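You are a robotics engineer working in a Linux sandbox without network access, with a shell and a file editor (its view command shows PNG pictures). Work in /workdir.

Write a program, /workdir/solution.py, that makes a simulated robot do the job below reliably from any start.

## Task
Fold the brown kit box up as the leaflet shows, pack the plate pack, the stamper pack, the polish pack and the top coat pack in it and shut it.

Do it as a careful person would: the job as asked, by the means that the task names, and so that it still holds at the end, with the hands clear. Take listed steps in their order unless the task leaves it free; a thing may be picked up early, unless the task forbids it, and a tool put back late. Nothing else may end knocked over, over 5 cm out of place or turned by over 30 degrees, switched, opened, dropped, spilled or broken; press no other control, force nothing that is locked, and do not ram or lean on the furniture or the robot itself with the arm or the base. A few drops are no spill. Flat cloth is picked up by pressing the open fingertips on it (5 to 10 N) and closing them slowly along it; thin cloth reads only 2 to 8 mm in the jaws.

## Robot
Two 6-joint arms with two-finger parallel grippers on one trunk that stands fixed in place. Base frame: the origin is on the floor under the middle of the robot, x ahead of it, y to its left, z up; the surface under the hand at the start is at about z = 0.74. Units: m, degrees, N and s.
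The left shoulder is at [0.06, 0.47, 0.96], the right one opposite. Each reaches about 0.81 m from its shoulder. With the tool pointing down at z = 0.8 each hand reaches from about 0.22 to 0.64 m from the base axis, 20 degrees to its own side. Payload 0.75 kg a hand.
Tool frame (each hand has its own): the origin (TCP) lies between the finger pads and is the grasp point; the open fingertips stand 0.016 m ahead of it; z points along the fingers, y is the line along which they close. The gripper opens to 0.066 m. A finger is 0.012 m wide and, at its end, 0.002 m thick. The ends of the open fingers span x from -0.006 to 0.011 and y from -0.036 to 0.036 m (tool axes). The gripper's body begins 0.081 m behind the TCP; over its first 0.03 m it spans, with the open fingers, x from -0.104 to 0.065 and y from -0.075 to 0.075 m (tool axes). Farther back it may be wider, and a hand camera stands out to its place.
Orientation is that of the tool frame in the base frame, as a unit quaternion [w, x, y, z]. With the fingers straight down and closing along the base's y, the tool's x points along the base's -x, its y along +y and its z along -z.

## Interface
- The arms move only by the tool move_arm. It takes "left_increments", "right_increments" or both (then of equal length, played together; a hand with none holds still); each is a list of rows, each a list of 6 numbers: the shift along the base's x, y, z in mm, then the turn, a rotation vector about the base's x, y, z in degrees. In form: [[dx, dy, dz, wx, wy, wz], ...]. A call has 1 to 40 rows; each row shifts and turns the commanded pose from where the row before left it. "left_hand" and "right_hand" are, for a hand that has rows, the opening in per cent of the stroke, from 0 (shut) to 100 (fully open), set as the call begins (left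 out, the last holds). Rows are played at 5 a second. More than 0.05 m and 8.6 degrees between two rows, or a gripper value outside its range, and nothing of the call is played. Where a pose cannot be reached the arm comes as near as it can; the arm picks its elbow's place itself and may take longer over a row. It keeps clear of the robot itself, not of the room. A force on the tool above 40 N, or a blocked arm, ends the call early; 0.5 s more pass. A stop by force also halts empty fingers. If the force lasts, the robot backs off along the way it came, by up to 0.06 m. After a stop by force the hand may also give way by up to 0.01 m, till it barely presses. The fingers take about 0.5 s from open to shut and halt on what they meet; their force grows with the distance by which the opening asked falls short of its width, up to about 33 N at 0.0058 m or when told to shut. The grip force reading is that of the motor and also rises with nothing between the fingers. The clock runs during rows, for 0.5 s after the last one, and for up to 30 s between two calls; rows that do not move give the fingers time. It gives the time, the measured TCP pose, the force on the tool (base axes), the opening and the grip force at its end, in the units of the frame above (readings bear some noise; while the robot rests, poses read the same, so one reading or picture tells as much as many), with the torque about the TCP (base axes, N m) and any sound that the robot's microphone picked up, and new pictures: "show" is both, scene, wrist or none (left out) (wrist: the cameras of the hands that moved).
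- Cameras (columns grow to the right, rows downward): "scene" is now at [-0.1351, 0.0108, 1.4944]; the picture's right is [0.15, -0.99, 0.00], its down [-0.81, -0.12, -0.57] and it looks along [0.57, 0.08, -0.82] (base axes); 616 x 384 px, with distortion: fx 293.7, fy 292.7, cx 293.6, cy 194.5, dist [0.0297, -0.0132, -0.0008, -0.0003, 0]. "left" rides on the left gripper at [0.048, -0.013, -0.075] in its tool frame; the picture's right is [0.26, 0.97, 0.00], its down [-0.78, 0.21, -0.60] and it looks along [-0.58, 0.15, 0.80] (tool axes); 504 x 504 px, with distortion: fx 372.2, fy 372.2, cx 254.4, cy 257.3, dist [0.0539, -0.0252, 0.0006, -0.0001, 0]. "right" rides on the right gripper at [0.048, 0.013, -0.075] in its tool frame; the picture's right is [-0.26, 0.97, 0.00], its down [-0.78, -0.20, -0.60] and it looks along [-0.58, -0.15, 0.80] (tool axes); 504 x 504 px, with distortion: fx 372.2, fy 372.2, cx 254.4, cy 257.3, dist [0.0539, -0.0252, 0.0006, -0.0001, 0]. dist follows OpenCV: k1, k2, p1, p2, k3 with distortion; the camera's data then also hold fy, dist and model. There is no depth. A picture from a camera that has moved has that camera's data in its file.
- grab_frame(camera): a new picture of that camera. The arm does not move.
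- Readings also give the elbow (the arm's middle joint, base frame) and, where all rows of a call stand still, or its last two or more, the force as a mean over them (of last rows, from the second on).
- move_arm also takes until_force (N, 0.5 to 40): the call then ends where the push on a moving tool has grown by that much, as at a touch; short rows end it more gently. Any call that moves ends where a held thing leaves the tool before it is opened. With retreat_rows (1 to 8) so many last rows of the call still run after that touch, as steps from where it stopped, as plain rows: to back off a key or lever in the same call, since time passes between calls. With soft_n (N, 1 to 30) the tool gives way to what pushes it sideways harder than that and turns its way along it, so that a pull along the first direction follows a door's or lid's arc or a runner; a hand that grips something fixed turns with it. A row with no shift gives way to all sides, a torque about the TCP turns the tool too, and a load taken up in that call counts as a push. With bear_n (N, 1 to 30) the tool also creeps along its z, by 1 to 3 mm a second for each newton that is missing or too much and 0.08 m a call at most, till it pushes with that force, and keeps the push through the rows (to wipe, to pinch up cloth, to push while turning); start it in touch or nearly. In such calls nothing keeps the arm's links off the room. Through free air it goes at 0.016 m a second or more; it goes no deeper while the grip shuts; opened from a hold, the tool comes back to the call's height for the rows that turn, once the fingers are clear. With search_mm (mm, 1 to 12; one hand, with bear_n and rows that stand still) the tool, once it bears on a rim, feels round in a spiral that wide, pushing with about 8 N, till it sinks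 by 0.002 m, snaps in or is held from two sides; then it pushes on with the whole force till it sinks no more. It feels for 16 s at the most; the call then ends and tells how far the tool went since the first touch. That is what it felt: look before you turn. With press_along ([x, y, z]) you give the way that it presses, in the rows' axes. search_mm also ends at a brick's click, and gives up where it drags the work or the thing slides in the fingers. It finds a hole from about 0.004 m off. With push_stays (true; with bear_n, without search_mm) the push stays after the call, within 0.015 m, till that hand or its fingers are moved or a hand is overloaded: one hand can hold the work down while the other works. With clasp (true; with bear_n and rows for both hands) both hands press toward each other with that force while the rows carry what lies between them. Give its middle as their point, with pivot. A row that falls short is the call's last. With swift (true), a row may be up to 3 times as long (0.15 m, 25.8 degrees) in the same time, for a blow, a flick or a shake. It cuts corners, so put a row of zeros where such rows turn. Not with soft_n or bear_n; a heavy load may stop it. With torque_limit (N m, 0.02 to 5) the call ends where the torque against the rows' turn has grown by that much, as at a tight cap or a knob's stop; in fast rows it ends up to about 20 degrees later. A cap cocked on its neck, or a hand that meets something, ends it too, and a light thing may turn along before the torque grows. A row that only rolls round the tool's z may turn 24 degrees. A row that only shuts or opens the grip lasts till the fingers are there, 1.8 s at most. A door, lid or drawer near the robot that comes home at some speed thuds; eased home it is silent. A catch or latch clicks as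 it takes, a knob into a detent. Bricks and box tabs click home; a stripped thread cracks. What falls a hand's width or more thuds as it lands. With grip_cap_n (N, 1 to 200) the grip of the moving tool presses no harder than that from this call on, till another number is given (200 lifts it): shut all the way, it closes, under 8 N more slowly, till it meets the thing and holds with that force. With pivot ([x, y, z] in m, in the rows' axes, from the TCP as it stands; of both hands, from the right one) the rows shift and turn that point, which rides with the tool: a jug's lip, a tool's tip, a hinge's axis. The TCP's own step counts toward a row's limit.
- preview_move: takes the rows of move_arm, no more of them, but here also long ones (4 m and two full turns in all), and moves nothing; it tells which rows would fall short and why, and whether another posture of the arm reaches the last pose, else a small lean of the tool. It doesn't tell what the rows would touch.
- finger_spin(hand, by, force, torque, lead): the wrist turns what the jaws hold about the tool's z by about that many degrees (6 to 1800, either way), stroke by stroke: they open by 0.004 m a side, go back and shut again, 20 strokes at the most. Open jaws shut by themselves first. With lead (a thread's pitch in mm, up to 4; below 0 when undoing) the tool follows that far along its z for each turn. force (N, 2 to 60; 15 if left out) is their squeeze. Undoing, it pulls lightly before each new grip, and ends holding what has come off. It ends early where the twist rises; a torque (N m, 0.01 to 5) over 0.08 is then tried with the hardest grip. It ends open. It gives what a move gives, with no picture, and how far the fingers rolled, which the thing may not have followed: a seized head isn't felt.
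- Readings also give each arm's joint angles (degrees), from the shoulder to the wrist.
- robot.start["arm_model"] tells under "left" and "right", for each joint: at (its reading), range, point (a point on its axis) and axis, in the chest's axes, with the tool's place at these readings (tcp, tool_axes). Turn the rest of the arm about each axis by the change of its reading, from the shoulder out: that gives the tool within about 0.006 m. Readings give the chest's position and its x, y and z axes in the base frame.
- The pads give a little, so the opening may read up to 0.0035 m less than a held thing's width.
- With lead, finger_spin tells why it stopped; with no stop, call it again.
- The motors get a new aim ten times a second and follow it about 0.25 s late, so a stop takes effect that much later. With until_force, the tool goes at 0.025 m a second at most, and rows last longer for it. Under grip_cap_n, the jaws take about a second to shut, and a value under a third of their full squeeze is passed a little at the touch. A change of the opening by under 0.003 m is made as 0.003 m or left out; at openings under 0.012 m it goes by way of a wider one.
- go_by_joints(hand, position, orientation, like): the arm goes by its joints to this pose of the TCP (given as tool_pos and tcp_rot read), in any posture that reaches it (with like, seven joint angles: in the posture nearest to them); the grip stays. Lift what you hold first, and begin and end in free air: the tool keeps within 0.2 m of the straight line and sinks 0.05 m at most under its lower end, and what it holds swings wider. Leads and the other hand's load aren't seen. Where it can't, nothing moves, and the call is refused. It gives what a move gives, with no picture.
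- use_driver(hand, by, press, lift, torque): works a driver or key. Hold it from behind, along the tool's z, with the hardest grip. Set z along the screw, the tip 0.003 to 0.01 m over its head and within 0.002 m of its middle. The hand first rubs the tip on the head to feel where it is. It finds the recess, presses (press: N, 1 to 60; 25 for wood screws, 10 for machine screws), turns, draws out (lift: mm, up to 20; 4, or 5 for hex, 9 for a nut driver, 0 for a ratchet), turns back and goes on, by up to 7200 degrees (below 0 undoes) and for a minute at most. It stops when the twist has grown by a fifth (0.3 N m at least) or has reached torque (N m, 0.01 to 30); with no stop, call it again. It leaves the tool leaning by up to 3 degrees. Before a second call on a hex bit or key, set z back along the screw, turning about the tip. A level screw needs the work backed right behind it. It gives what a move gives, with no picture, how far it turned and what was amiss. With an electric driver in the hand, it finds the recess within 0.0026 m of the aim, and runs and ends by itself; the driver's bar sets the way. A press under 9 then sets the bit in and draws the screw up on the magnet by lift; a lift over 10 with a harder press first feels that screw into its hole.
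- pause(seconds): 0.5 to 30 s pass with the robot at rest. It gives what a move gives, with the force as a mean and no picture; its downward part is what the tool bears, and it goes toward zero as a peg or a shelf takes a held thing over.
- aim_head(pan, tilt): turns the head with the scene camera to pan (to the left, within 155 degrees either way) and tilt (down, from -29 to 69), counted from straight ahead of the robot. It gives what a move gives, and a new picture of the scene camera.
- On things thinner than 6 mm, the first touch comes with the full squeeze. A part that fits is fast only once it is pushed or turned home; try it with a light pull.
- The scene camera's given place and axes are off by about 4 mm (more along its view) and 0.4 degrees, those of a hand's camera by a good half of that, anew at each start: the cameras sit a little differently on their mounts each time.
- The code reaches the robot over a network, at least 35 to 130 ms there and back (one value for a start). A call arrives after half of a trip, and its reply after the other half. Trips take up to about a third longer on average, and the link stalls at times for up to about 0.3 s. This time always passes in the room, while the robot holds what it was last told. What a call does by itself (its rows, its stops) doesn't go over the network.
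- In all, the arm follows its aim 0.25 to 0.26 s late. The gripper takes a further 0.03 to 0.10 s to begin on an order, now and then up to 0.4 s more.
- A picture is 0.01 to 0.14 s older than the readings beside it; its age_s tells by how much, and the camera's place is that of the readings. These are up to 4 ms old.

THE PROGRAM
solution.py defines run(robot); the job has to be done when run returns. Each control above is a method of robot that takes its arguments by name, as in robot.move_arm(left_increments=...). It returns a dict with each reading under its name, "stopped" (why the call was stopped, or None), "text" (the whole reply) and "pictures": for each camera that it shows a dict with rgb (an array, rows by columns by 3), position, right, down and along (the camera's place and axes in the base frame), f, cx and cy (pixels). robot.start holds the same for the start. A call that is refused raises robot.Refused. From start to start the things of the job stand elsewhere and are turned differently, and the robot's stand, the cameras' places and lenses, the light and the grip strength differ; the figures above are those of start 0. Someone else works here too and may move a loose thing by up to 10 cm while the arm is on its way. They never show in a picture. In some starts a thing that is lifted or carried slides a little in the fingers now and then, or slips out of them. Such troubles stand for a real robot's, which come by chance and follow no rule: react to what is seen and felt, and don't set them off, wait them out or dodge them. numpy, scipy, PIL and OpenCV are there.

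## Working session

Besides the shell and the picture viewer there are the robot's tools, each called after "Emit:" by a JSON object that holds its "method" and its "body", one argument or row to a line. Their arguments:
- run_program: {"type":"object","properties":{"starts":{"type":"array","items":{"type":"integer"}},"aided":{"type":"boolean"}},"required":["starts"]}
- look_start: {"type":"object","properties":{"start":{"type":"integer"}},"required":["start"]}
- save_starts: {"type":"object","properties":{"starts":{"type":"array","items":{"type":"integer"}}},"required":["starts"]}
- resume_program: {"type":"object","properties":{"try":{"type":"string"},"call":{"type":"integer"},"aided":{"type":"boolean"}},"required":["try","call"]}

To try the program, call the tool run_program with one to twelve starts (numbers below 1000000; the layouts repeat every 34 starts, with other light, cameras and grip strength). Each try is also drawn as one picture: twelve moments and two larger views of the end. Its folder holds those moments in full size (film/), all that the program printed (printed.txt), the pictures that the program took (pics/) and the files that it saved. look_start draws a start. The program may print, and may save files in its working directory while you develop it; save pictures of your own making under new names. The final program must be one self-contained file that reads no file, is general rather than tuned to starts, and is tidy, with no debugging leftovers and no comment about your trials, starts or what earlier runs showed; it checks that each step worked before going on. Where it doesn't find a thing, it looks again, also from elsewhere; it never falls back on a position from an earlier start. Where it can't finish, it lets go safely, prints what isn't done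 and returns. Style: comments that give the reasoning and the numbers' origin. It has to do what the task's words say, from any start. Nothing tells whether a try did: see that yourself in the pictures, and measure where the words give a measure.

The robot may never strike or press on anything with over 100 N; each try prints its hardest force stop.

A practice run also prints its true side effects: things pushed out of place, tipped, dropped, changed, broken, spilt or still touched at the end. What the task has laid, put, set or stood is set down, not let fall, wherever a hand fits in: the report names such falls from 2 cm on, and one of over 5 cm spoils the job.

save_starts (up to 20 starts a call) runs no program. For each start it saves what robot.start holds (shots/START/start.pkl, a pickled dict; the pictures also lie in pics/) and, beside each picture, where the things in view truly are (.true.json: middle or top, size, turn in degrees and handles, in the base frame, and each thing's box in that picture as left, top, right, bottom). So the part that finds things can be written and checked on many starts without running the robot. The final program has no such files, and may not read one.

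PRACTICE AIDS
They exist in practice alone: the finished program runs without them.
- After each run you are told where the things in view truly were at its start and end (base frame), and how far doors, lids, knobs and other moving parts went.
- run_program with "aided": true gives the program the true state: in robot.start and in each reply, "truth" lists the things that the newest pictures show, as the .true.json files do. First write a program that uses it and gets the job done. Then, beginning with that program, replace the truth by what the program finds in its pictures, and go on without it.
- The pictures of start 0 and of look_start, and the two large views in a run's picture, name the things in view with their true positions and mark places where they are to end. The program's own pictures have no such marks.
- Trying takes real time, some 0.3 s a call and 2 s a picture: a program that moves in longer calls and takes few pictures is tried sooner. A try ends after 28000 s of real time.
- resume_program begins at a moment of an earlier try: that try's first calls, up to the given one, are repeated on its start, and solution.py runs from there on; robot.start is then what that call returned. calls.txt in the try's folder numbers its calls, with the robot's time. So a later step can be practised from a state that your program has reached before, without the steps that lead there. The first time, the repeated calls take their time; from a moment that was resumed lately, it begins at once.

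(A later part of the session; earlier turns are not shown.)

```bash
cd /workdir && cat src/2mot.py src/3box.py
```

```text
# ---------------------------------------------------------------- motion
# The joints are springs (N m/rad, from torque readings against deflection)
# with a dead band of friction, and they hang below their command.
STIFFNESS = np.array([43, 265, 227, 10.4, 37.1, 10.4])
STROKE = 0.066
FINGERTIP = np.array([0.0025, 0, 0.016])
ROW_TIME, ROW_SHIFT, ROW_TURN, ROWS_A_CALL = 0.2, 0.048, rad(8.4), 40


class Stuck(Exception):
    """The job cannot go on."""


class Hand:
    """One arm. Its joints truly stand at their readings plus `offset`."""

    def __init__(self, name, reply):
        self.name, self.side = name, SIDE[name]
        self.offset = np.zeros(6)
        self.shift = np.zeros(3)        # of the arm's base
        self.mount = np.zeros(3)        # of its camera, in tool axes
        self.sag = np.zeros(6)          # what the joints hang by beyond `hanging`
        self.heading = np.zeros(6)      # which side of its dead band each joint is on
        self.push, self.give = np.zeros(3), np.zeros(6)
        self.spot = FINGERTIP           # the point of the tool that paths are given for
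        self.read(reply)
        self.goal = self.q.copy()
        self.order = self.q - self.hanging(self.q)
        # At the start the command stands a centimetre above the tool, straight down.
        self.command = (np.array(reply[name + '_tool_pos']) + 0.01 * Z, frame(-Z, -U))

    def read(self, reply):
        """The joint readings are rounded; the finer tool pose sharpens them."""
        rounded = rad(np.delete(reply[self.name + '_joint angles'], 2))
        axes = Rotation.from_quat(np.roll(reply[self.name + '_tcp_rot'], -1)).as_matrix()
        place, seen = forward(self.side, rounded)
        noise = np.repeat([0.002, 0.0001], 3)
        error = np.r_[turn_between(seen, axes), reply[self.name + '_tool_pos'] - place] / noise
        slope = jacobian(self.side, rounded) / noise[:, None]
        self.q = rounded + np.linalg.solve(slope.T @ slope + np.eye(6) / 0.0006 ** 2, slope.T @ error)
        self.gap, self.force = reply[self.name + '_finger_gap'], norm(reply[self.name + '_contact_force'])

    def reach(self, q):
        return norm((chain(self.side, q)[2][3] - shoulder(self.side))[:2])

    def hanging(self, q):
        """Sag and friction are fits of the readings against the commands, by how far out the wrist stands."""
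        return self.sag + rad([0, 3.2 * self.reach(q) - 0.1, 0.85 - 1.2 * self.reach(q), 0, 0, 0])

    def dead_band(self, q):
        return rad([0.2, 0.14 + 1.3 * self.reach(q), 0.55, 0, 0, 0])

    def pose(self, q=None):
        place, axes = forward(self.side, (self.q if q is None else q) + self.offset)
        return place + self.shift + axes @ self.spot, axes

    def joints_for(self, place, axes):
        q = inverse(self.side, place - self.shift - axes @ self.spot, axes)
        if q is None or np.any(q - self.offset < LOWEST) or np.any(q - self.offset > HIGHEST):
            return None
        return q - self.offset

    def give_way(self, waist=False):
        """Let the soft joints stay as they are bent, so that across the fingers the spot exerts just the push."""
        bent = self.q - self.goal
        self.give = np.array([bent[0] if waist else self.give[0], 0, 0, bent[3], bent[4], 0])

    def command_for(self, q, push):
        """The pose to order so that the joints come to q and the spot exerts `push`."""
        self.heading = np.clip(self.heading + (q - self.goal) / rad(0.08), -1, 1)
        self.goal = q
        load = jacobian(self.side, q + self.offset, self.spot)[3:].T @ push / STIFFNESS
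        self.order = q + self.dead_band(q) * self.heading - self.hanging(q) + load + self.give
        return forward(self.side, self.order)


def rows_between(start, end, shift, angle):
    return max(1, int(np.ceil(max(norm(end[0] - start[0]) / shift, norm(turn_between(start[1], end[1])) / angle))))


def between(start, end, share):
    return start[0] + (end[0] - start[0]) * share, turn(turn_between(start[1], end[1]) * share) @ start[1]


class Rig:
    """Both arms, moved along paths of true poses."""

    def __init__(self, robot):
        self.robot = robot
        self.hands = {name: Hand(name, robot.start) for name in SIDE}
        self.calls = 0  #D
        self.clicks = 0

    def take(self, reply):
        self.calls += 1  #D
        self.reply = reply
        self.clicks += reply['text'].count('click')
        for hand in self.hands.values():
            hand.read(reply)
        log_reply(self, reply)  #D
        return reply

    def picture(self, camera):
        self.calls += 1  #D
        reply = self.robot.grab_frame(camera=camera)
        log_truth(reply)  #D
        return reply['pictures'][camera]

    def wait(self, seconds):
        while seconds > 0:
            self.take(self.robot.pause(seconds=float(np.clip(seconds, 0.5, 30))))
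            seconds -= 30

    def send(self, orders, options):
        """Turn commanded poses into rows and play them."""
        while orders:
            rows = {hand.name + '_increments': [] for hand in orders[0]}
            for order in orders[:ROWS_A_CALL]:
                for hand, aim in order.items():
                    rows[hand.name + '_increments'].append(list(np.r_[(aim[0] - hand.command[0]) * 1000,
                                                                      deg(turn_between(hand.command[1], aim[1]))]))
                    hand.command = aim
            reply, done = self.take(self.robot.move_arm(**rows, **options)), ROWS_A_CALL
            stopped = reply['stopped'] or ('out of reach' if 'out of reach' in reply['text'] else '')
            if 'left the tool' in stopped:
                # Card that lay against both fingers counts as held, and may well leave one of them.
                done = int(re.search(r'row (\d+)', stopped).group(1))
                aims = {hand: orders[done - 1].get(hand, hand.command) for hand in self.hands.values()}
                self.rebase()
                self.send([{hand: between(hand.command, aim, share) for hand, aim in aims.items()} for share in (0.5, 1)], {})
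            elif stopped:
                self.rebase()
                for hand in self.hands.values():
                    hand.goal, hand.push = hand.q.copy(), np.zeros(3)
                raise Stuck('the arm fell short (%s)' % stopped)
            orders = orders[done:]

    def rebase(self):
        """After a stop the robot has changed both arms' commands; this sets them outright to where they stand."""
        for hand in self.hands.values():
            hand.command = place, axes = forward(hand.side, hand.q - hand.hanging(hand.q))
            self.take(self.robot.go_by_joints(hand=hand.name, position=list(place), like=list(self.reply[hand.name + '_joint angles']),
                                              orientation=list(np.roll(Rotation.from_matrix(axes).as_quat(), 1))))

    def play(self, tracks, push=None, opening=None, rest=1, free=True, ramp=3, **options):
        """Play one list of joint angles for each hand, all of one length."""
        before = {hand: (hand.goal, hand.push) for hand in tracks}
        for hand in tracks:
            hand.push = np.array((push or {}).get(hand, np.zeros(3)), float)
            hand.give = hand.give * hand.push.any()
        count, orders = len(next(iter(tracks.values()))), [{hand: hand.command for hand in tracks}]
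        for i in range(count):
            share, last = min(1, (i + 1) / min(count, ramp)), orders[-1]
            aims = {hand: hand.command_for(track[i], before[hand][1] * (1 - share) + hand.push * share)
                    for hand, track in tracks.items()}
            parts = max(rows_between(last[hand], aim, ROW_SHIFT, ROW_TURN) for hand, aim in aims.items())
            orders += [{hand: between(last[hand], aim, (k + 1) / parts) for hand, aim in aims.items()}
                       for k in range(parts)]
        for hand, gap in (opening or {}).items():
            options[hand.name + '_hand'] = float(np.clip(100 * gap / STROKE, 0, 100))
        self.send(orders[1:] + orders[-1:] * rest, options)
        if free:
            for hand in tracks:
                moved = np.ptp([before[hand][0], *tracks[hand]], axis=0) > hand.dead_band(hand.q) * 0.7
                hand.sag = hand.sag + 0.6 * moved * (hand.q - hand.goal)

    def move(self, paths, speed=0.1, spin=35, **options):
        """Straight lines through each hand's list of poses, the hands in step."""
        last = {hand: hand.pose(hand.goal) for hand in paths}
        tracks = {hand: [] for hand in paths}
        for i in range(max(map(len, paths.values()))):
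            aims = {hand: path[min(i, len(path) - 1)] for hand, path in paths.items()}
            count = max(rows_between(last[hand], aim, speed * ROW_TIME, rad(spin) * ROW_TIME)
                        for hand, aim in aims.items())
            for hand, aim in aims.items():
                tracks[hand] += [hand.joints_for(*between(last[hand], aim, (k + 1) / count)) for k in range(count)]
                if any(q is None for q in tracks[hand]):
                    raise Stuck('the %s hand cannot reach %s' % (hand.name, aim[0].round(3)))
            last = aims
        self.play(tracks, **options)

    def swing(self, aims, **options):
        """Through free air by the joints, which cannot run into a joint's stop."""
        ends = {hand: hand.joints_for(*aim) for hand, aim in aims.items()}
        for hand, end in ends.items():
            if end is None:
                raise Stuck('the %s hand cannot reach %s' % (hand.name, aims[hand][0].round(3)))
        count = max(max(rows_between(hand.pose(hand.goal), aims[hand], 0.035, rad(7)),
                        int(np.abs(end - hand.goal).max() / rad(7.5))) for hand, end in ends.items())
        self.play({hand: np.linspace(hand.goal, end, count + 1)[1:] for hand, end in ends.items()}, **options)

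    def settle(self, hand, pose, within=0.002, **options):
        """Go to a pose in free air. The joints' friction lets a miss be mended only by coming again."""
        self.move({hand: [pose]}, **options)
        for _ in range(2):
            if norm(hand.pose()[0] - pose[0]) > within:
                self.move({hand: [(pose[0] + 0.008 * Z, pose[1]), pose]}, speed=0.03)

# ---------------------------------------------------------------- the box
# The box's own frame, in mm: u toward the side that is far from the robot, v toward
# the lid, z up, from the middle of the base. It is mirrored with the layout, so
# one set of moves serves whichever way the lid points.
CARD = 1.5


def both_halves(half):
    return half + [(-u, v) for u, v in reversed(half)]


# name: (parent, a point on the crease, direction from the crease out, outline when flat)
PANELS = {
    'base': (None, (0, 0), U, both_halves([(91, -94.6), (91, 94.6)])),
    'front': ('base', (0, -94.6), -V, both_halves([(93, -94.6), (93, -146.7)])),
    'top': ('front', (0, -146.7), -V, both_halves([(89.3, -146.7), (89.3, -151.4)])),
    'inner': ('top', (0, -151.4), -V, both_halves([(89.3, -151.4), (86.3, -201)])),
    'back': ('base', (0, 94.6), V, both_halves([(91, 94.6), (91, 146.7)])),
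    'lid': ('back', (0, 146.7), V, both_halves([(87.5, 146.7), (87.5, 328.7)])),
    'flap': ('lid', (0, 328.7), V, both_halves([(85, 328.7), (72, 373)])),
}
for _end, _sign in (('far', 1), ('near', -1)):
    for _name, _parent, _crease, _out, _outline in (
            ('side', 'base', (91, 0), U, [(91, -92.1), (143.2, -92.1), (143.2, 92.1), (91, 92.1)]),
            ('front ear', _end + ' side', (117, -92.1), -V,
             [(93.5, -92.1), (93.5, -151), (132, -151), (141.7, -131), (141.7, -92.1)]),
            ('back ear', _end + ' side', (117, 92.1), V,
             [(93.5, 92.1), (93.5, 148), (132, 148), (141.7, 129), (141.7, 92.1)]),
            ('wing', 'lid', (87.5, 240), U,
             [(87.5, 151.5), (103, 157), (117, 173), (130, 200), (130, 308), (87.5, 325.4)])):
        PANELS[_end + ' ' + _name] = (_parent, (_sign * _crease[0], _crease[1]), _out * [_sign, 1, 1],
                                      [(_sign * u, v) for u, v in _outline])


def fold(out, angle):
    """The turn that lifts the direction `out` toward z by an angle in degrees."""
    return (np.eye(3) + np.sin(rad(angle)) * (np.outer(Z, out) - np.outer(out, Z))
            + (np.cos(rad(angle)) - 1) * (np.outer(out, out) + np.outer(Z, Z)))


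class Box:
    def __init__(self, x, y, yaw, mirror):
        """yaw turns the robot's x into u; mirror is +1 with the lid to the left."""
        self.x, self.y, self.yaw, self.mirror = x, y, yaw, mirror
        self.angle = {name: 0.0 for name in PANELS if name != 'base'}

    @property
    def axes(self):
        return turn(Z * self.yaw) * [1, self.mirror, 1]

    def world(self, point):
        return np.asarray(point) / 1000 @ self.axes.T + [self.x, self.y, TABLE]

    def local(self, place):
        return (place - [self.x, self.y, TABLE]) @ self.axes * 1000

    def pose(self, point, along, camera_side):
        return self.world(point), frame(self.axes @ along, self.axes @ camera_side)

    def placing(self, name, angles=None):
        """Matrix and shift that carry a panel from its flat place to where it is now."""
        parent, crease, out, _ = PANELS[name]
        if parent is None:
            return np.eye(3), np.zeros(3)
        matrix, shift = self.placing(parent, angles)
        own = fold(out, (angles or {}).get(name, self.angle[name]))
        crease = np.r_[crease, CARD / 2]
        return matrix @ own, shift + matrix @ (crease - own @ crease)

    def on(self, name, flat, angles=None):
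        matrix, shift = self.placing(name, angles)
        return np.asarray(flat) @ matrix.T + shift


def carried_by(name):
    """A panel and all that hang on it."""
    return [name] + [panel for child in PANELS if PANELS[child][0] == name for panel in carried_by(child)]
```

```bash
cd /workdir && cat src/5hand.py
```

```text
# ---------------------------------------------------------------- handling the blank
DOWN = frame(-Z, -U)
HOLD = 26       # N on the blank, which the table then holds with a fifth of that
MOST_FORCE = 30  # N in the reading, which the joints' friction swells; the robot stops at 40


def leaning(toward, lean, aside=np.zeros(3), slant=0):
    """Fingers down, their tips leading by `lean` degrees one way and `slant` another."""
    along = toward * np.sin(rad(lean)) - Z * np.cos(rad(lean))
    return along * np.cos(rad(slant)) + aside * np.sin(rad(slant))


def reaching(hand, *places):
    """Axes that lean outward just enough to reach these places, the camera toward the arm."""
    away = [(place - shoulder(hand.side)) * [1, 1, 0] for place in places]
    heading = unit(sum(map(unit, away)))
    lean = np.arcsin(np.clip((max(map(norm, away)) - 0.5) / 0.216, 0, 0.7))
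    return frame(leaning(heading, deg(lean)), -heading)


def within_reach(hand, place, axes):
    """A pose in free air, drawn toward the shoulder if the arm is too short for it."""
    inward = unit((shoulder(hand.side) - place) * [1, 1, 0])
    poses = [(place + inward * shift, axes) for shift in np.arange(0, 0.08, 0.004)]
    return next((pose for pose in poses if hand.joints_for(*pose) is not None), poses[0])


class Work:
    """Looking at the box and the basic ways of touching it."""

    def __init__(self, robot):
        self.rig = Rig(robot)
        self.box = None
        self.pins = {}      # the point of the box that a hand presses on

    def find_blank(self):
        """Find the flat box. F is the hand by its front wall, L the one by its lid."""
        self.park(*self.rig.hands.values())
        for pan in (0, 20, -20, None):
            picture = self.rig.picture('scene')
            view = View(picture)
            self.white = table_colour(view)
            score, x, y, yaw = search(view, self.white, Box(0.4, 0, 0, 1), rad(np.arange(0, 360, 4)))
            if score > 0.55:
                break
            if pan is None:
                raise Stuck('the flat box is not in sight')
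            self.rig.take(self.rig.robot.aim_head(pan=pan, tilt=55))
        self.box = Box(x, y, (yaw + np.pi / 2) % np.pi - np.pi / 2, 1 if np.cos(yaw) > 0 else -1)
        self.survey = Survey(self.rig, self.box)
        self.survey.see('scene', picture, reach=6)
        names = ('left', 'right') if self.box.mirror < 0 else ('right', 'left')
        self.F, self.L = (self.rig.hands[name] for name in names)
        self.calibrate()
        self.find_table_edge()

    def park(self, *hands):
        """Wait high and to the side, where the head sees the whole table."""
        self.lift(*hands)
        self.rig.swing({hand: (np.array([0.27, 0.52 * hand.side, 0.99]), DOWN) for hand in hands},
                       opening={hand: STROKE for hand in hands})

    def calibrate(self):
        """Views of the blank from three sides tell each arm's offsets."""
        for hand in (self.F, self.L):
            for x, y, z, heading, lean in ((0.33, 0.22, 0.92, 25, 10), (0.4, 0.2, 0.88, 85, 0),
                                           (0.47, 0.14, 0.87, 140, 10)):
                axes = turn(Z * -hand.side * rad(heading)) @ turn(V * rad(lean)) @ DOWN
                self.rig.swing({hand: (np.array([x, y * hand.side, z]), axes)}, rest=2)
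                if self.box_has_moved():
                    raise Stuck('the box has been moved')
                self.look(hand, reach=60)
            self.park(hand)

    def find_table_edge(self):
        view = self.survey.view('scene', self.rig.picture('scene'))[0]
        grid = table_grid(0.004)[:, 75:300]
        table = sample(cardness(view, self.white), view.project(grid)) < -0.5
        # The edge runs along y; things on it only hide the table, so most columns tell it.
        runs = cv2.erode(table.astype(np.uint8), np.ones((5, 1)), anchor=(0, 0))
        self.edge = np.percentile(grid[runs.argmax(axis=0), 0, 0][runs.any(axis=0)], 30)

    def look(self, hand=None, creases=None, reach=14, skip=()):
        camera = hand.name if hand else 'scene'
        return self.survey.see(camera, self.rig.picture(camera), creases, reach if hand else min(reach, 6), skip)

    def look_from_end(self, hand, skip=()):
        """From above the hand's own end of the base, where both corners stand out against the table."""
        out = V if hand is self.L else -V
        self.use(hand)
        self.approach(hand, self.box.pose(out * 190 + 135 * Z, -Z, out), STROKE)
        self.survey.loosen(3, 1.5)
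        self.look(hand, reach=20, skip=skip)

    def measure(self, name, angles, hand=None):
        """A crease's angle: the one of those given whose outline best matches the picture, refined."""
        camera = hand.name if hand else 'scene'
        picture = self.rig.picture(camera)
        view = self.survey.view(camera, picture)[0]
        moving = carried_by(name)
        pixels = np.mgrid[2:view.level.shape[1]:2 + 3 * bool(hand), 2:view.level.shape[0]:2 + 3 * bool(hand)]
        pixels = pixels.reshape(2, -1).T.astype(float)
        rays, seen = view.rays(pixels), sample(cardness(view, self.white), pixels)
        to_crease = self.box.world(self.box.on(name, np.r_[PANELS[name][1], 0])) - view.place
        keep = (seen != 0) & (norm(np.cross(rays, to_crease), axis=1) < 0.3 * norm(rays, axis=1))
        rays, seen = rays[keep], seen[keep]
        keep = np.isinf(meets(self.box, view.place, rays, [other for other in PANELS if other not in moving]))
        scores = []
        for self.box.angle[name] in angles:
            scores.append(seen[keep] @ np.isfinite(meets(self.box, view.place, rays[keep], moving)))
        self.box.angle[name] = float(angles[int(np.argmax(scores))])
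        self.survey.see(camera, picture, {name: 4.0}, 14 if hand else 6)
        note(self, 'measured ' + name)  #D
        return self.box.angle[name]

    def tip(self, hand):
        return self.box.local(hand.pose()[0])

    def use(self, hand, gap=0.0, toward=None, axes=None):
        """Give paths for the middle of the fingertips, or for the finger on one side."""
        hand.spot = FINGERTIP
        if toward is not None:
            hand.spot = FINGERTIP + V * np.sign(axes[:, 1] @ self.box.axes @ toward) * (gap / 2 + 0.001)

    def approach(self, hand, pose, gap, height=130):
        here, axes = hand.pose(hand.goal)
        z = TABLE + height / 1000
        if here[2] < z - 0.005:
            self.rig.move({hand: [within_reach(hand, np.r_[here[:2], z], axes)]}, speed=0.15, rest=0)
        self.rig.swing({hand: within_reach(hand, np.r_[pose[0][:2], max(z, pose[0][2])], pose[1])}, opening={hand: gap})
        self.rig.settle(hand, pose, speed=0.15)

    def feel_down(self, hand, pose, depths):
        """Step down by so many mm from a pose till the tool stays behind; whether it did."""
        for depth in depths:
            self.rig.move({hand: [(pose[0] - depth / 1000 * Z, pose[1])]}, speed=0.03, free=False)
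            if hand.pose()[0][2] - hand.pose(hand.goal)[0][2] > 0.0025:
                return True
        return False

    def land(self, hand, pose, height):
        """Lower the fingertip on something so many mm thick, which also tells the arm's height."""
        corner = 5 * abs(pose[1][2, 0])
        if not self.feel_down(hand, (np.r_[pose[0][:2], TABLE + (height + corner) / 1000], pose[1]), (3, 5.5, 8, 10.5, 13)):
            raise Stuck('the %s hand found nothing to rest on' % hand.name)
        if abs(off := self.tip(hand)[2] - height - corner) > 4: print('    landed', hand.name, round(off, 1))  #D
        self.survey.touched(hand, height)
        return self.tip(hand)[2]

    def bear(self, hand, force):
        """Press down with a force, in steps, and with less if the reading comes too near the robot's limit."""
        place, axes = hand.pose(hand.goal)
        level = hand.joints_for(np.r_[place[:2], max(place[2], hand.pose()[0][2] - 0.002)], axes)
        hand.goal = hand.goal if level is None else level
        for most in (min(force, 12), force)[:1 + (force > 12)]:
            self.rig.play({hand: [hand.goal] * 2}, free=False,
                          push={hand: -Z * min(most, MOST_FORCE - hand.force - hand.push[2] + 8 * (most <= 12))})
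        if hand.force > MOST_FORCE + 3: print('    bear', hand.name, hand.push[2], hand.force)  #D

    def press(self, hand, point, axes):
        """Set both open fingers on the card, so that it cannot turn under them."""
        place = self.box.world(point)
        self.lift(hand, height=30)
        self.use(hand)
        self.approach(hand, (place + 0.015 * Z, axes), STROKE)
        if self.box_has_moved():
            raise Stuck('the box has been moved')
        self.land(hand, (place, axes), max(CARD, point[2]))
        self.pins[hand.name] = point

    def pinch(self, hand):
        """Shut the fingers; whether they hold card. It reads 0.8 to 2 mm, and empty fingers 0.3 at most."""
        self.rig.play({hand: [hand.goal]}, free=False, opening={hand: 0}, rest=8, grip_cap_n=15)
        if hand.gap < 0.0008: print('    gap', round(hand.gap * 1000, 1))  #D
        return hand.gap > 0.00055

    def release(self, hand, gap=STROKE):
        self.rig.play({hand: [hand.goal]}, free=False, opening={hand: gap}, rest=3, grip_cap_n=200)

    def brace(self, hand, force):
        self.rig.play({hand: [hand.goal]}, free=False, rest=0, push={hand: self.box.axes @ force + Z * hand.push[2]})

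    def lift(self, *hands, height=130):
        poses = {hand: hand.pose(hand.goal) for hand in hands if hand.pose(hand.goal)[0][2] < TABLE + height / 1000 - 0.005}
        for hand in hands:
            self.pins.pop(hand.name, None)
        if poses:
            self.rig.move({hand: [within_reach(hand, place + 0.012 * Z, axes)] for hand, (place, axes) in poses.items()},
                          speed=0.04, free=False, rest=0)
            self.rig.move({hand: [within_reach(hand, np.r_[place[:2], TABLE + height / 1000], axes)]
                           for hand, (place, axes) in poses.items()}, speed=0.15)

    def let_go(self):
        """After a mishap: open the fingers, go straight up and out of the way."""
        for hand in self.rig.hands.values():
            for step in (lambda: self.rig.play({hand: [hand.goal]}, free=False, opening={hand: max(hand.gap, 0.03)},
                                               rest=3, grip_cap_n=200),
                         lambda: self.lift(hand), lambda: self.park(hand)):
                try:
                    step()
                except Stuck:
                    continue

    def slide(self, hands, x, y, yaw):
        """Slide the box under the fingers that press on it; the table holds with a fifth of their force."""
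        box, goal = self.box, np.array([x, y, yaw])
        pressing = {hand: -8 * Z for hand in hands}
        for _ in range(3):
            start, paths, push = np.array([box.x, box.y, box.yaw]), {}, {}
            if norm((goal - start) * [1, 1, 0.2]) < 0.01:
                break
            for hand in hands:
                self.bear(hand, 8)
                place, axes = hand.pose(hand.goal)
                paths[hand] = [(Box(*way, box.mirror).world(box.local(place)), turn(Z * (way[2] - box.yaw)) @ axes)
                               for way in np.linspace(start, goal, 5)[1:]]
                push[hand] = pressing[hand] + 2.5 * unit(paths[hand][-1][0] - place + 1e-6)
            self.rig.move(paths, speed=0.06, spin=20, free=False, push=push, rest=2)
            self.rig.play({hand: [hand.goal] for hand in hands}, free=False, rest=0, push=pressing)
            box.x, box.y, box.yaw = goal
            self.find_box()

    def search_box(self, picture, turns, bonus):
        view = self.survey.view('scene', picture)[0]
        return search(view, self.white, self.box, self.box.yaw + rad(np.arange(-turns, turns + 1, 3)), bonus)

    def box_has_moved(self):
        score, x, y, yaw = self.search_box(self.rig.picture('scene'), 45, 0.06)
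        moved = norm([x - self.box.x, y - self.box.y, 0.15 * (yaw - self.box.yaw)]) > 0.02
        if moved: note(self, 'moved? %.2f %.3f %.3f %.0f' % (score, x, y, deg(yaw)))  #D
        return moved

    def find_box(self, turns=30):
        picture = self.rig.picture('scene')
        score, *place = self.search_box(picture, turns, 0.0)
        if score < 0.4:
            raise Stuck('the box is not in sight')
        self.box.x, self.box.y, self.box.yaw = place
        self.survey.loosen(6, 3)
        self.survey.see('scene', picture, reach=6)
        if score < .53: note(self, 'found %.2f' % score)  #D

    def hold(self, hand, point, axes=None, to=None, force=HOLD):
        """Pin the box at a point, after sliding it square to a place: x, and y toward the front hand."""
        if self.pins.get(hand.name) != point:
            self.press(hand, point, reaching(hand, self.box.world(point)) if axes is None else axes)
        if to is not None:
            self.slide((hand,), to[0], to[1] * self.F.side, 0)
        self.bear(hand, force)

    def tilted(self, hand, lean, camera_side):
        """Axes for holding: the tips lead toward the other hand, and the jaws open along u."""
        return self.box.pose(Z, leaning(V if hand is self.F else -V, lean), camera_side)[1]

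    def edge_poses(self, edge, inward, aside, slant, camera_side):
        """Poses by depth past an edge, height and lean, with the jaws opening across the edge."""
        def at(depth, z, lean):
            along = leaning(inward, lean, aside, slant)
            x = np.cross(inward * np.cos(rad(lean)) + Z * np.sin(rad(lean)), along)
            return self.box.pose(np.r_[edge, 0] + inward * depth + Z * z, along, x * np.sign(x @ camera_side))
        return at

    def pry(self, hand, at, inward, force, width, top):
        """Lift a flat panel's edge to the height `top` with the pad of the finger that stands outside it.

        Friction alone lifts it the first 2 mm, and the crease keeps about half of that.
        On a second pass the slanted pad gets under the edge and carries it up.
        """
        rig, way = self.rig, self.box.axes @ inward

        def depth():
            return (hand.pose()[0] - at(0, 0, 8)[0]) @ way * 1000

        def raise_edge(edge, lean, height, unstuck=-np.inf):
            """Gives the heights ordered last and as the tip left the table, its depth then, and whether the edge still stops it."""
            rig.settle(hand, at(edge - 5, 6, lean), within=0.004, speed=0.03)
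            floor = self.land(hand, at(edge - 5, 0, lean), 0)
            z = leaving = floor - 2.4
            met = now = depth()
            for _ in range(20):
                rig.move({hand: [at(edge, z, lean)]}, speed=0.015, free=False, rest=0, push={hand: way * force})
                note_pry(self, hand, at, inward)  #D
                # As the table lets go of the tip, the push slides it in. It is raised only once it has stopped.
                sliding, now = depth() > now + 0.8, depth()
                hand.give_way(waist=sliding)
                risen = self.tip(hand)[2] - floor
                leaving, met = z if risen < 0.6 else leaving, now if risen < 1.2 else met
                stopped = now < min(met + 3, 8)
                if not stopped or (risen > height and not sliding):
                    break
                if not sliding:
                    # The joints' friction holds the tip down for some mm more; meanwhile the blank creeps.
                    z = max(z + (0.8 if risen > 0.3 else 1.2), unstuck - 1 if now > edge - 1 else z)
            note_pry(self, hand, at, inward, True)  #D
            return z, leaving, met, stopped

        edge = -0.5
        for _ in range(3):
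            z, leaving, met, stopped = raise_edge(edge, 6, 1.9)
            if stopped:
                # Sinking while it lets go, the pad would wipe the edge flat again.
                rig.move({hand: [at(edge, z + 1.5, 6)]}, speed=0.003, free=False, push={hand: -0.5 * way})
                edge = met
                z = raise_edge(edge, 11, 0.3, leaving)[0]
                break
            edge = max(met, -2) if met < 7 else edge - 4
        # Friction creeps, so this lift is made in one go.
        ups = np.linspace(0, top, round(top / 6.3) + 1)[1:]
        ins = width - np.sqrt(width ** 2 - ups ** 2)
        rig.move({hand: [at(edge + step, z + up, np.interp(up, [6, 19, 38], [17, 20, 23])) for step, up in zip(ins, ups)]},
                 speed=0.03, free=False, push={hand: hand.push})
        note_pry(self, hand, at, inward, 2)  #D

    def prying(self, hand, holder, name, at, out, width):
        """Lift a panel's edge to about 45 degrees, a little differently each time, till the caller is content."""
        for force in (2.3, 2.3, 2.8, 1.9, 2.5, 3.2):
            self.use(hand, STROKE, out, at(0, 0, 8)[1])
            self.approach(hand, at(-8, 50, 8), STROKE, height=100)
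            self.survey.loosen(3, 1.5)
            self.look(hand, reach=20)
            self.brace(holder, 2 * out)
            if self.box.angle[name] < 15:
                self.pry(hand, at, -out, force, width, 0.72 * width)
            else:
                self.rig.move({hand: [at(-8, 5, 20), at(8, 5, 25), at(0.38 * width, 0.55 * width, 25)]}, speed=0.05, free=False)
                self.box.angle[name] = 0.0
            yield
        raise Stuck('the %s would not come up' % name)
```

```bash
cd /workdir && cat src/6fold.py
```

```text
# ---------------------------------------------------------------- folding
# A crease springs back to about 0.6 of the angle at which it was held for some seconds.
CREEP_TIME = 9


class Folding(Work):
    """The leaflet's steps 2 to 10. One hand holds the box and slides it to where the other can work.

    The places, as x and as y toward the front hand, keep that hand clear of the robot's deck
    and of the leaflet, and the edge that it pries on the table.
    """

    def straighten(self):
        """Slide the blank square to the robot with both hands."""
        box, x, y = self.box, max(0.37, self.edge + 0.08), 0.1 * self.F.side
        for hand, point in ((self.F, (0, -120, 0)), (self.L, (0, 220, 0))):
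            self.press(hand, point, reaching(hand, box.world(point), Box(x, y, 0, box.mirror).world(point)))
        self.slide((self.F, self.L), x, y, 0)
        self.park(self.F, self.L)

    def fold_over(self, name, holder, hand, edge, aside, slant, camera_side, most, rest):
        """Pry a flat panel up, and hold it over at the angle `most`, from which it springs back to `rest`."""
        box, rig = self.box, self.rig
        crease, out = np.r_[PANELS[name][1], 0], PANELS[name][2]
        width = (np.r_[edge, 0] - crease) @ out
        at = self.edge_poses(edge, -out, aside, slant, camera_side)

        def arc(angle):
            c, s, radius = np.cos(rad(angle)), np.sin(rad(angle)), width * np.interp(angle, [50, 80], [0.82, 0.69])
            return at(width - radius * c - 2 * s, radius * s - 2 * c, np.interp(angle, [25, 155], [22, 35]))

        self.moving = carried_by(name)  #D
        for _ in self.prying(hand, holder, name, at, out, width):
            rig.move({hand: [arc(angle) for angle in np.linspace(58, most, 7)]}, speed=0.07, free=False)
            rig.wait(CREEP_TIME)
            rig.move({hand: [arc(angle) for angle in np.linspace(most, 0.7 * rest, 6)]}, speed=0.1, free=False)
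            self.brace(holder, 0 * U)
            self.lift(hand)
            self.survey.loosen(4, 2)
            self.look(hand, reach=28, skip=carried_by(name))
            if self.measure(name, np.arange(0, 120, 5), hand) > 0.65 * rest:
                break
        box.angle[name] = rest
        self.moving = []  #D

    def take_edge(self, hand, holder, name, edge):
        """Pry up the panel at either end of the blank and pinch it halfway down, at 55 degrees."""
        crease, out = np.r_[PANELS[name][1], 0], PANELS[name][2]
        width = (np.r_[edge, 0] - crease) @ out
        at = self.edge_poses(edge, -out, U, 0, -U)

        def under(radius, lean):
            return at(width - radius * np.cos(rad(55)), radius * np.sin(rad(55)), lean)

        for _ in self.prying(hand, holder, name, at, out, width):
            peek(self, 'pried')  #D
            self.rig.move({hand: [under(0.78 * width, 26)]}, speed=0.05, free=False, rest=0, push={hand: 0.5 * hand.push})
            self.brace(holder, 0 * U)
            # The hand follows the closing, so that the finger under the card stays where it is.
            for gap in (STROKE, 0.046, 0.026, 0.006):
                self.use(hand, gap, out, at(0, 0, 8)[1])
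                self.rig.move({hand: [under(width - 26, 35)]}, speed=0.05, free=False, rest=0, opening={hand: gap})
            self.use(hand)
            if self.pinch(hand):
                peek(self, 'pinched')  #D
                return
            self.lift(hand, height=60)
            self.release(hand)

    def far_side(self):
        # The holder stands nearly in line with the push, so that the blank doesn't turn.
        self.hold(self.L, (-75, 15, 0), to=(max(0.37, self.edge + 0.08), 0.1))
        self.fold_over('far side', self.L, self.F, (143.2, -20), V, 25, -V, 155, 82)
        self.park(self.F, self.L)

    def near_side(self):
        self.hold(self.F, (28, -60, 0), self.tilted(self.F, 28, -V), (max(0.45, self.edge + 0.18), 0.1))
        self.fold_over('near side', self.F, self.L, (-143.2, 20), -V, 25, V, 155, 82)
        self.park(self.F, self.L)

    def ears(self, hand, wall, most):
        """Swing each ear round in the slot between the fingers, which also keeps its side upright."""
        box, rig = self.box, self.rig
        out = V if wall == 'back' else -V
        names = {'far %s ear' % wall: U, 'near %s ear' % wall: -U}

        def at(across, angle):
            along = out * np.cos(rad(angle)) - across * np.sin(rad(angle))
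            crease = across * (93 if wall == 'front' else 91) + out * 92.1
            # Which way the camera faces is set by the range of the wrist's roll.
            return box.pose(crease + along * 46 + 32 * Z, leaning(-out, 10), along * across[0])

        def swing_round(across):
            self.approach(hand, at(across, 0), 0.03, height=85)
            rig.play({hand: [hand.goal]}, free=False, opening={hand: 0.005}, rest=2)
            rig.move({hand: [at(across, angle) for angle in np.linspace(0, most, 12)]}, speed=0.05, free=False)
            rig.wait(CREEP_TIME)
            rig.move({hand: [at(across, angle) for angle in np.linspace(most, 96, 6)]}, speed=0.06, free=False)
            came_along = self.pinch(hand)
            self.release(hand, 0.03)
            self.lift(hand, height=85)
            return came_along

        self.look_from_end(hand, skip=names)
        for name, across in names.items():
            self.moving = [name, PANELS[name][0]]  #D
            if box.angle[name] < 45 and not swing_round(across):
                raise Stuck('the %s slipped out of the fingers' % name)
            box.angle[name] = 90.0
            peek(self, 'ear')  #D

    def hold_for_front(self):
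        self.hold(self.L, (0, 75, 0), self.tilted(self.L, 34, -V), (max(0.42, self.edge + 0.12), 0.1))

    def front_ears(self):
        self.hold_for_front()
        self.ears(self.F, 'front', 155)

    def crease_top(self):
        """Crease the wall top while the front wall still lies on the table, then lift the wall a little.

        The upright wall has no stop behind it, and would give before this crease does. Of the
        two creases 5 mm apart, a push along the table makes the lower one take the bend.
        """
        F, rig, box = self.F, self.rig, self.box
        at = self.edge_poses((0, -94.6), V, U, 0, -U)

        def on_inner(front, top):
            """The fingertips halfway down the inner wall, along it."""
            point = box.on('inner', (0, -175, 0), {'front': front, 'top': top, 'inner': 0})
            return at(point[1] + 94.6, point[2], 90 - front - top)

        self.moving = carried_by('front')  #D
        self.take_edge(F, self.L, 'top', (0, -201))
        self.brace(self.L, -3.5 * V)
        rig.move({F: [on_inner(3, top) for top in (55, 70, 85)]}, speed=0.03, spin=15, free=False, push={F: box.axes @ V * 4})
        rig.wait(5)
        peek(self, 'held')  #D
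        box.angle['top'] = 42.0
        rig.move({F: [on_inner(3, 70)]}, speed=0.04, free=False, rest=0)
        self.brace(self.L, 0 * V)
        rig.move({F: [on_inner(front, 50) for front in (15, 30, 45, 60)]}, speed=0.04, free=False, rest=5)
        rig.move({F: [on_inner(45, 48), on_inner(30, 48)]}, speed=0.04, free=False)
        if not self.pinch(F):
            raise Stuck('the inner wall slipped out of the fingers')
        self.release(F)
        box.angle['front'] = 26.0

    def raise_front(self):
        """Get one finger behind the wall and push it up to the ears."""
        F, rig, box = self.F, self.rig, self.box
        at = self.edge_poses((0, -94.6), V, U, 0, -U)

        def behind(angle, radius, lean):
            c, s = np.cos(rad(angle)), np.sin(rad(angle))
            return at(-radius * c - 2 * s, radius * s - 2 * c, lean)

        self.use(F, STROKE, -V, at(0, 0, 0)[1])
        if self.tip(F)[2] > 80:
            self.approach(F, at(-75, 45, 35), STROKE)
        rig.move({F: [at(-75, 35, 35), at(-62, 14, 50), behind(24, 43, 58)]}, speed=0.04, free=False)
        # Leaning far over, the fingers let the inner wall pass under the leading one.
        rig.move({F: [behind(45, 43, 65), behind(68, 43, 67), behind(82, 42, 66)]}, speed=0.04, free=False, rest=4,
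                 push={F: box.axes @ V})
        if self.measure('front', np.arange(0, 100, 5)) < 60:
            raise Stuck('the front wall did not come up')

    def close_top(self):
        """The leading finger folds the inner wall over and down, while the other keeps the front wall upright.

        Past upright the wall would throw the ears inward, so the push is trimmed to keep the fingers where it stands.
        """
        F, rig, box = self.F, self.rig, self.box
        at = self.edge_poses((0, -94.6), V, U, 0, -U)
        self.use(F)

        def step(angle, force):
            radius = np.interp(angle, [45, 65, 90, 120], [46, 40, 35, 33])
            behind = np.array([-0.75, np.interp(angle, [90, 120, 150, 160], [40, 33, 24, 22])])
            across = np.array([radius * np.sin(rad(angle)) + 4 * (angle > 100), 53 + radius * np.cos(rad(angle))]) - behind
            pose = at(*(behind + across / 2), deg(np.arctan2(across[1], across[0])))
            rig.move({F: [pose]}, speed=0.04, free=False, opening={F: norm(across) / 1000}, push={F: box.axes @ V * force})
            return (self.tip(F) - box.local(pose[0]))[1]

        step(32, 0.8)
        upright, force = step(32, 1.6) - 1.8, 0.9
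        for angle, ease in zip((32, 45, 55, 65, 77, 90, 102, 115, 130, 145, 160), (0, 0.1, 0.4, 0.3) + (0,) * 7):
            force -= ease
            for _ in range(3):
                miss = step(angle, force) - upright
                force = np.clip(force - miss / 4, -2, 3)
                if abs(miss) < 0.8 or angle > 110:
                    break
            if angle == 160: peek(self, 'to %d f%.1f' % (angle, force))  #D

    def seat_tabs(self):
        """Pinched, the tabs stand over their slots; the fingers then wipe them down till both click."""
        F, rig = self.F, self.rig
        at = self.edge_poses((0, -94.6), V, U, 0, -U)
        rig.move({F: [at(8, 8, 0)]}, speed=0.02, free=False, opening={F: 0.022})
        for height, grip in ((8, 22), (17, 14), (17, 14), (12, 30)) * 2:
            if F.gap < 0.008:
                rig.play({F: [F.goal]}, free=False, opening={F: 0.012}, rest=2)
            rig.move({F: [at(2.3, height, 0)]}, speed=0.03, free=False)
            rig.play({F: [F.goal]}, free=False, opening={F: 0}, rest=7, grip_cap_n=grip)
            pinched = F.gap  #D
            rig.play({F: [F.goal] * 3}, free=False, push={F: -22 * Z}, opening={F: 0}, rest=3, grip_cap_n=12)
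            peek(self, 'wiped %.1f' % (pinched * 1000))  #D
            rig.play({F: [F.goal]}, free=False)
            if rig.clicks >= 2:
                break
        self.release(F, 0.03)
        self.lift(F)
        if rig.clicks < 2:
            raise Stuck('the tabs did not click home')

    def front_wall(self):
        self.hold_for_front()
        if self.box.angle['front'] < 15:
            self.crease_top()
        self.raise_front()
        self.close_top()
        self.seat_tabs()
        self.box.angle.update({name: 89.5 for name in carried_by('front') + ['far side', 'near side']})
        self.moving = []  #D

    def hold_wall(self):
        """Hold the tray by its front wall's top. Pressed hard or drawn outward there, it would tip."""
        self.hold(self.F, (0, -91, 53.6), self.tilted(self.F, 25, V), force=13)
        self.brace(self.F, 1.2 * V)

    def hold_floor(self, to=None):
        self.hold(self.F, (0, -35, 0), self.tilted(self.F, 10, V), to)

    def back_ears(self):
        self.hold(self.L, (0, 75, 0), self.tilted(self.L, 34, -V), (max(0.4, self.edge + 0.08), 0.02), 8)
        self.park(self.L)
        self.hold_wall()
        self.ears(self.L, 'back', 160)
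        self.park(self.F, self.L)

    def on_lid(self, back, lid, along, lean):
        """A fingertip on the lid's outer face, so many mm from its crease, at these angles of back wall and lid."""
        point = self.box.on('lid', (0, 146.7 + along, -1), {'back': back, 'lid': lid})
        return self.edge_poses((0, 94.6), -V, U, 0, -U)(94.6 - point[1], point[2], lean)

    def on_flap(self, back, flap):
        """The fingertips on the flap and along it, with back wall and lid in line."""
        point = self.box.on('flap', (0, 347, 0), {'back': back, 'lid': 0, 'flap': flap})
        return self.edge_poses((0, 94.6), -V, U, 0, -U)(94.6 - point[1], point[2], 90 - back - flap)

    def hold_lid(self, y):
        self.hold(self.F, (-15, 170, 0), self.tilted(self.F, 22, V), (max(0.37, self.edge + 0.08), y))

    def back_wall(self):
        """Stand the back wall up against the ears, with the flap for a handle, then lay the lid down again.

        Wings and flap can only be creased while the table backs the lid.
        """
        F, L, box, rig = self.F, self.L, self.box, self.rig
        self.hold_floor((max(0.37, self.edge + 0.08), 0.08))
        self.hold_lid(0.08)
        self.moving = carried_by('back')  #D
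        self.take_edge(L, F, 'flap', (0, 373))
        box.angle['flap'] = 28.0
        self.hold_floor()
        # The lid's crease gives by some 8 degrees, so the way goes that much beyond upright.
        way = [self.on_flap(back, np.interp(back, [0, 25, 95], [55, 45, -22])) for back in np.linspace(0, 95, 11)]
        rig.move({L: way}, speed=0.1, free=False, rest=5)
        upright = self.measure('back', np.arange(0, 110, 5)) > 70
        box.angle['back'] = 0.0
        rig.move({L: way[::-1]}, speed=0.1, free=False)
        rig.wait(CREEP_TIME)
        peek(self, 'down')  #D
        self.release(L)
        self.lift(L)
        if not upright:
            raise Stuck('the back wall did not come up')
        self.press(L, (0, 305, 0), self.tilted(L, 20, -V))
        self.slide((F, L), max(0.43, self.edge + 0.16), 0.18 * F.side, 0)
        self.lift(F)

    def near_wing(self):
        self.hold(self.L, (0, 305, 0), self.tilted(self.L, 20, -V), (max(0.43, self.edge + 0.16), 0.18))
        self.fold_over('near wing', self.L, self.F, (-130, 215), V, 15, -V, 165, 91)
        self.park(self.F, self.L)

    def far_wing(self):
        self.hold_lid(0.13)
        self.fold_over('far wing', self.F, self.L, (130, 270), -V, 25, V, 165, 91)

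    def flap(self):
        """The flap is left short of upright: its spring against the inner wall is what keeps the box shut."""
        self.hold_lid(0.13)
        self.fold_over('flap', self.F, self.L, (0, 373), U, 0, -U, 120, 70)
        self.park(self.F, self.L)
```

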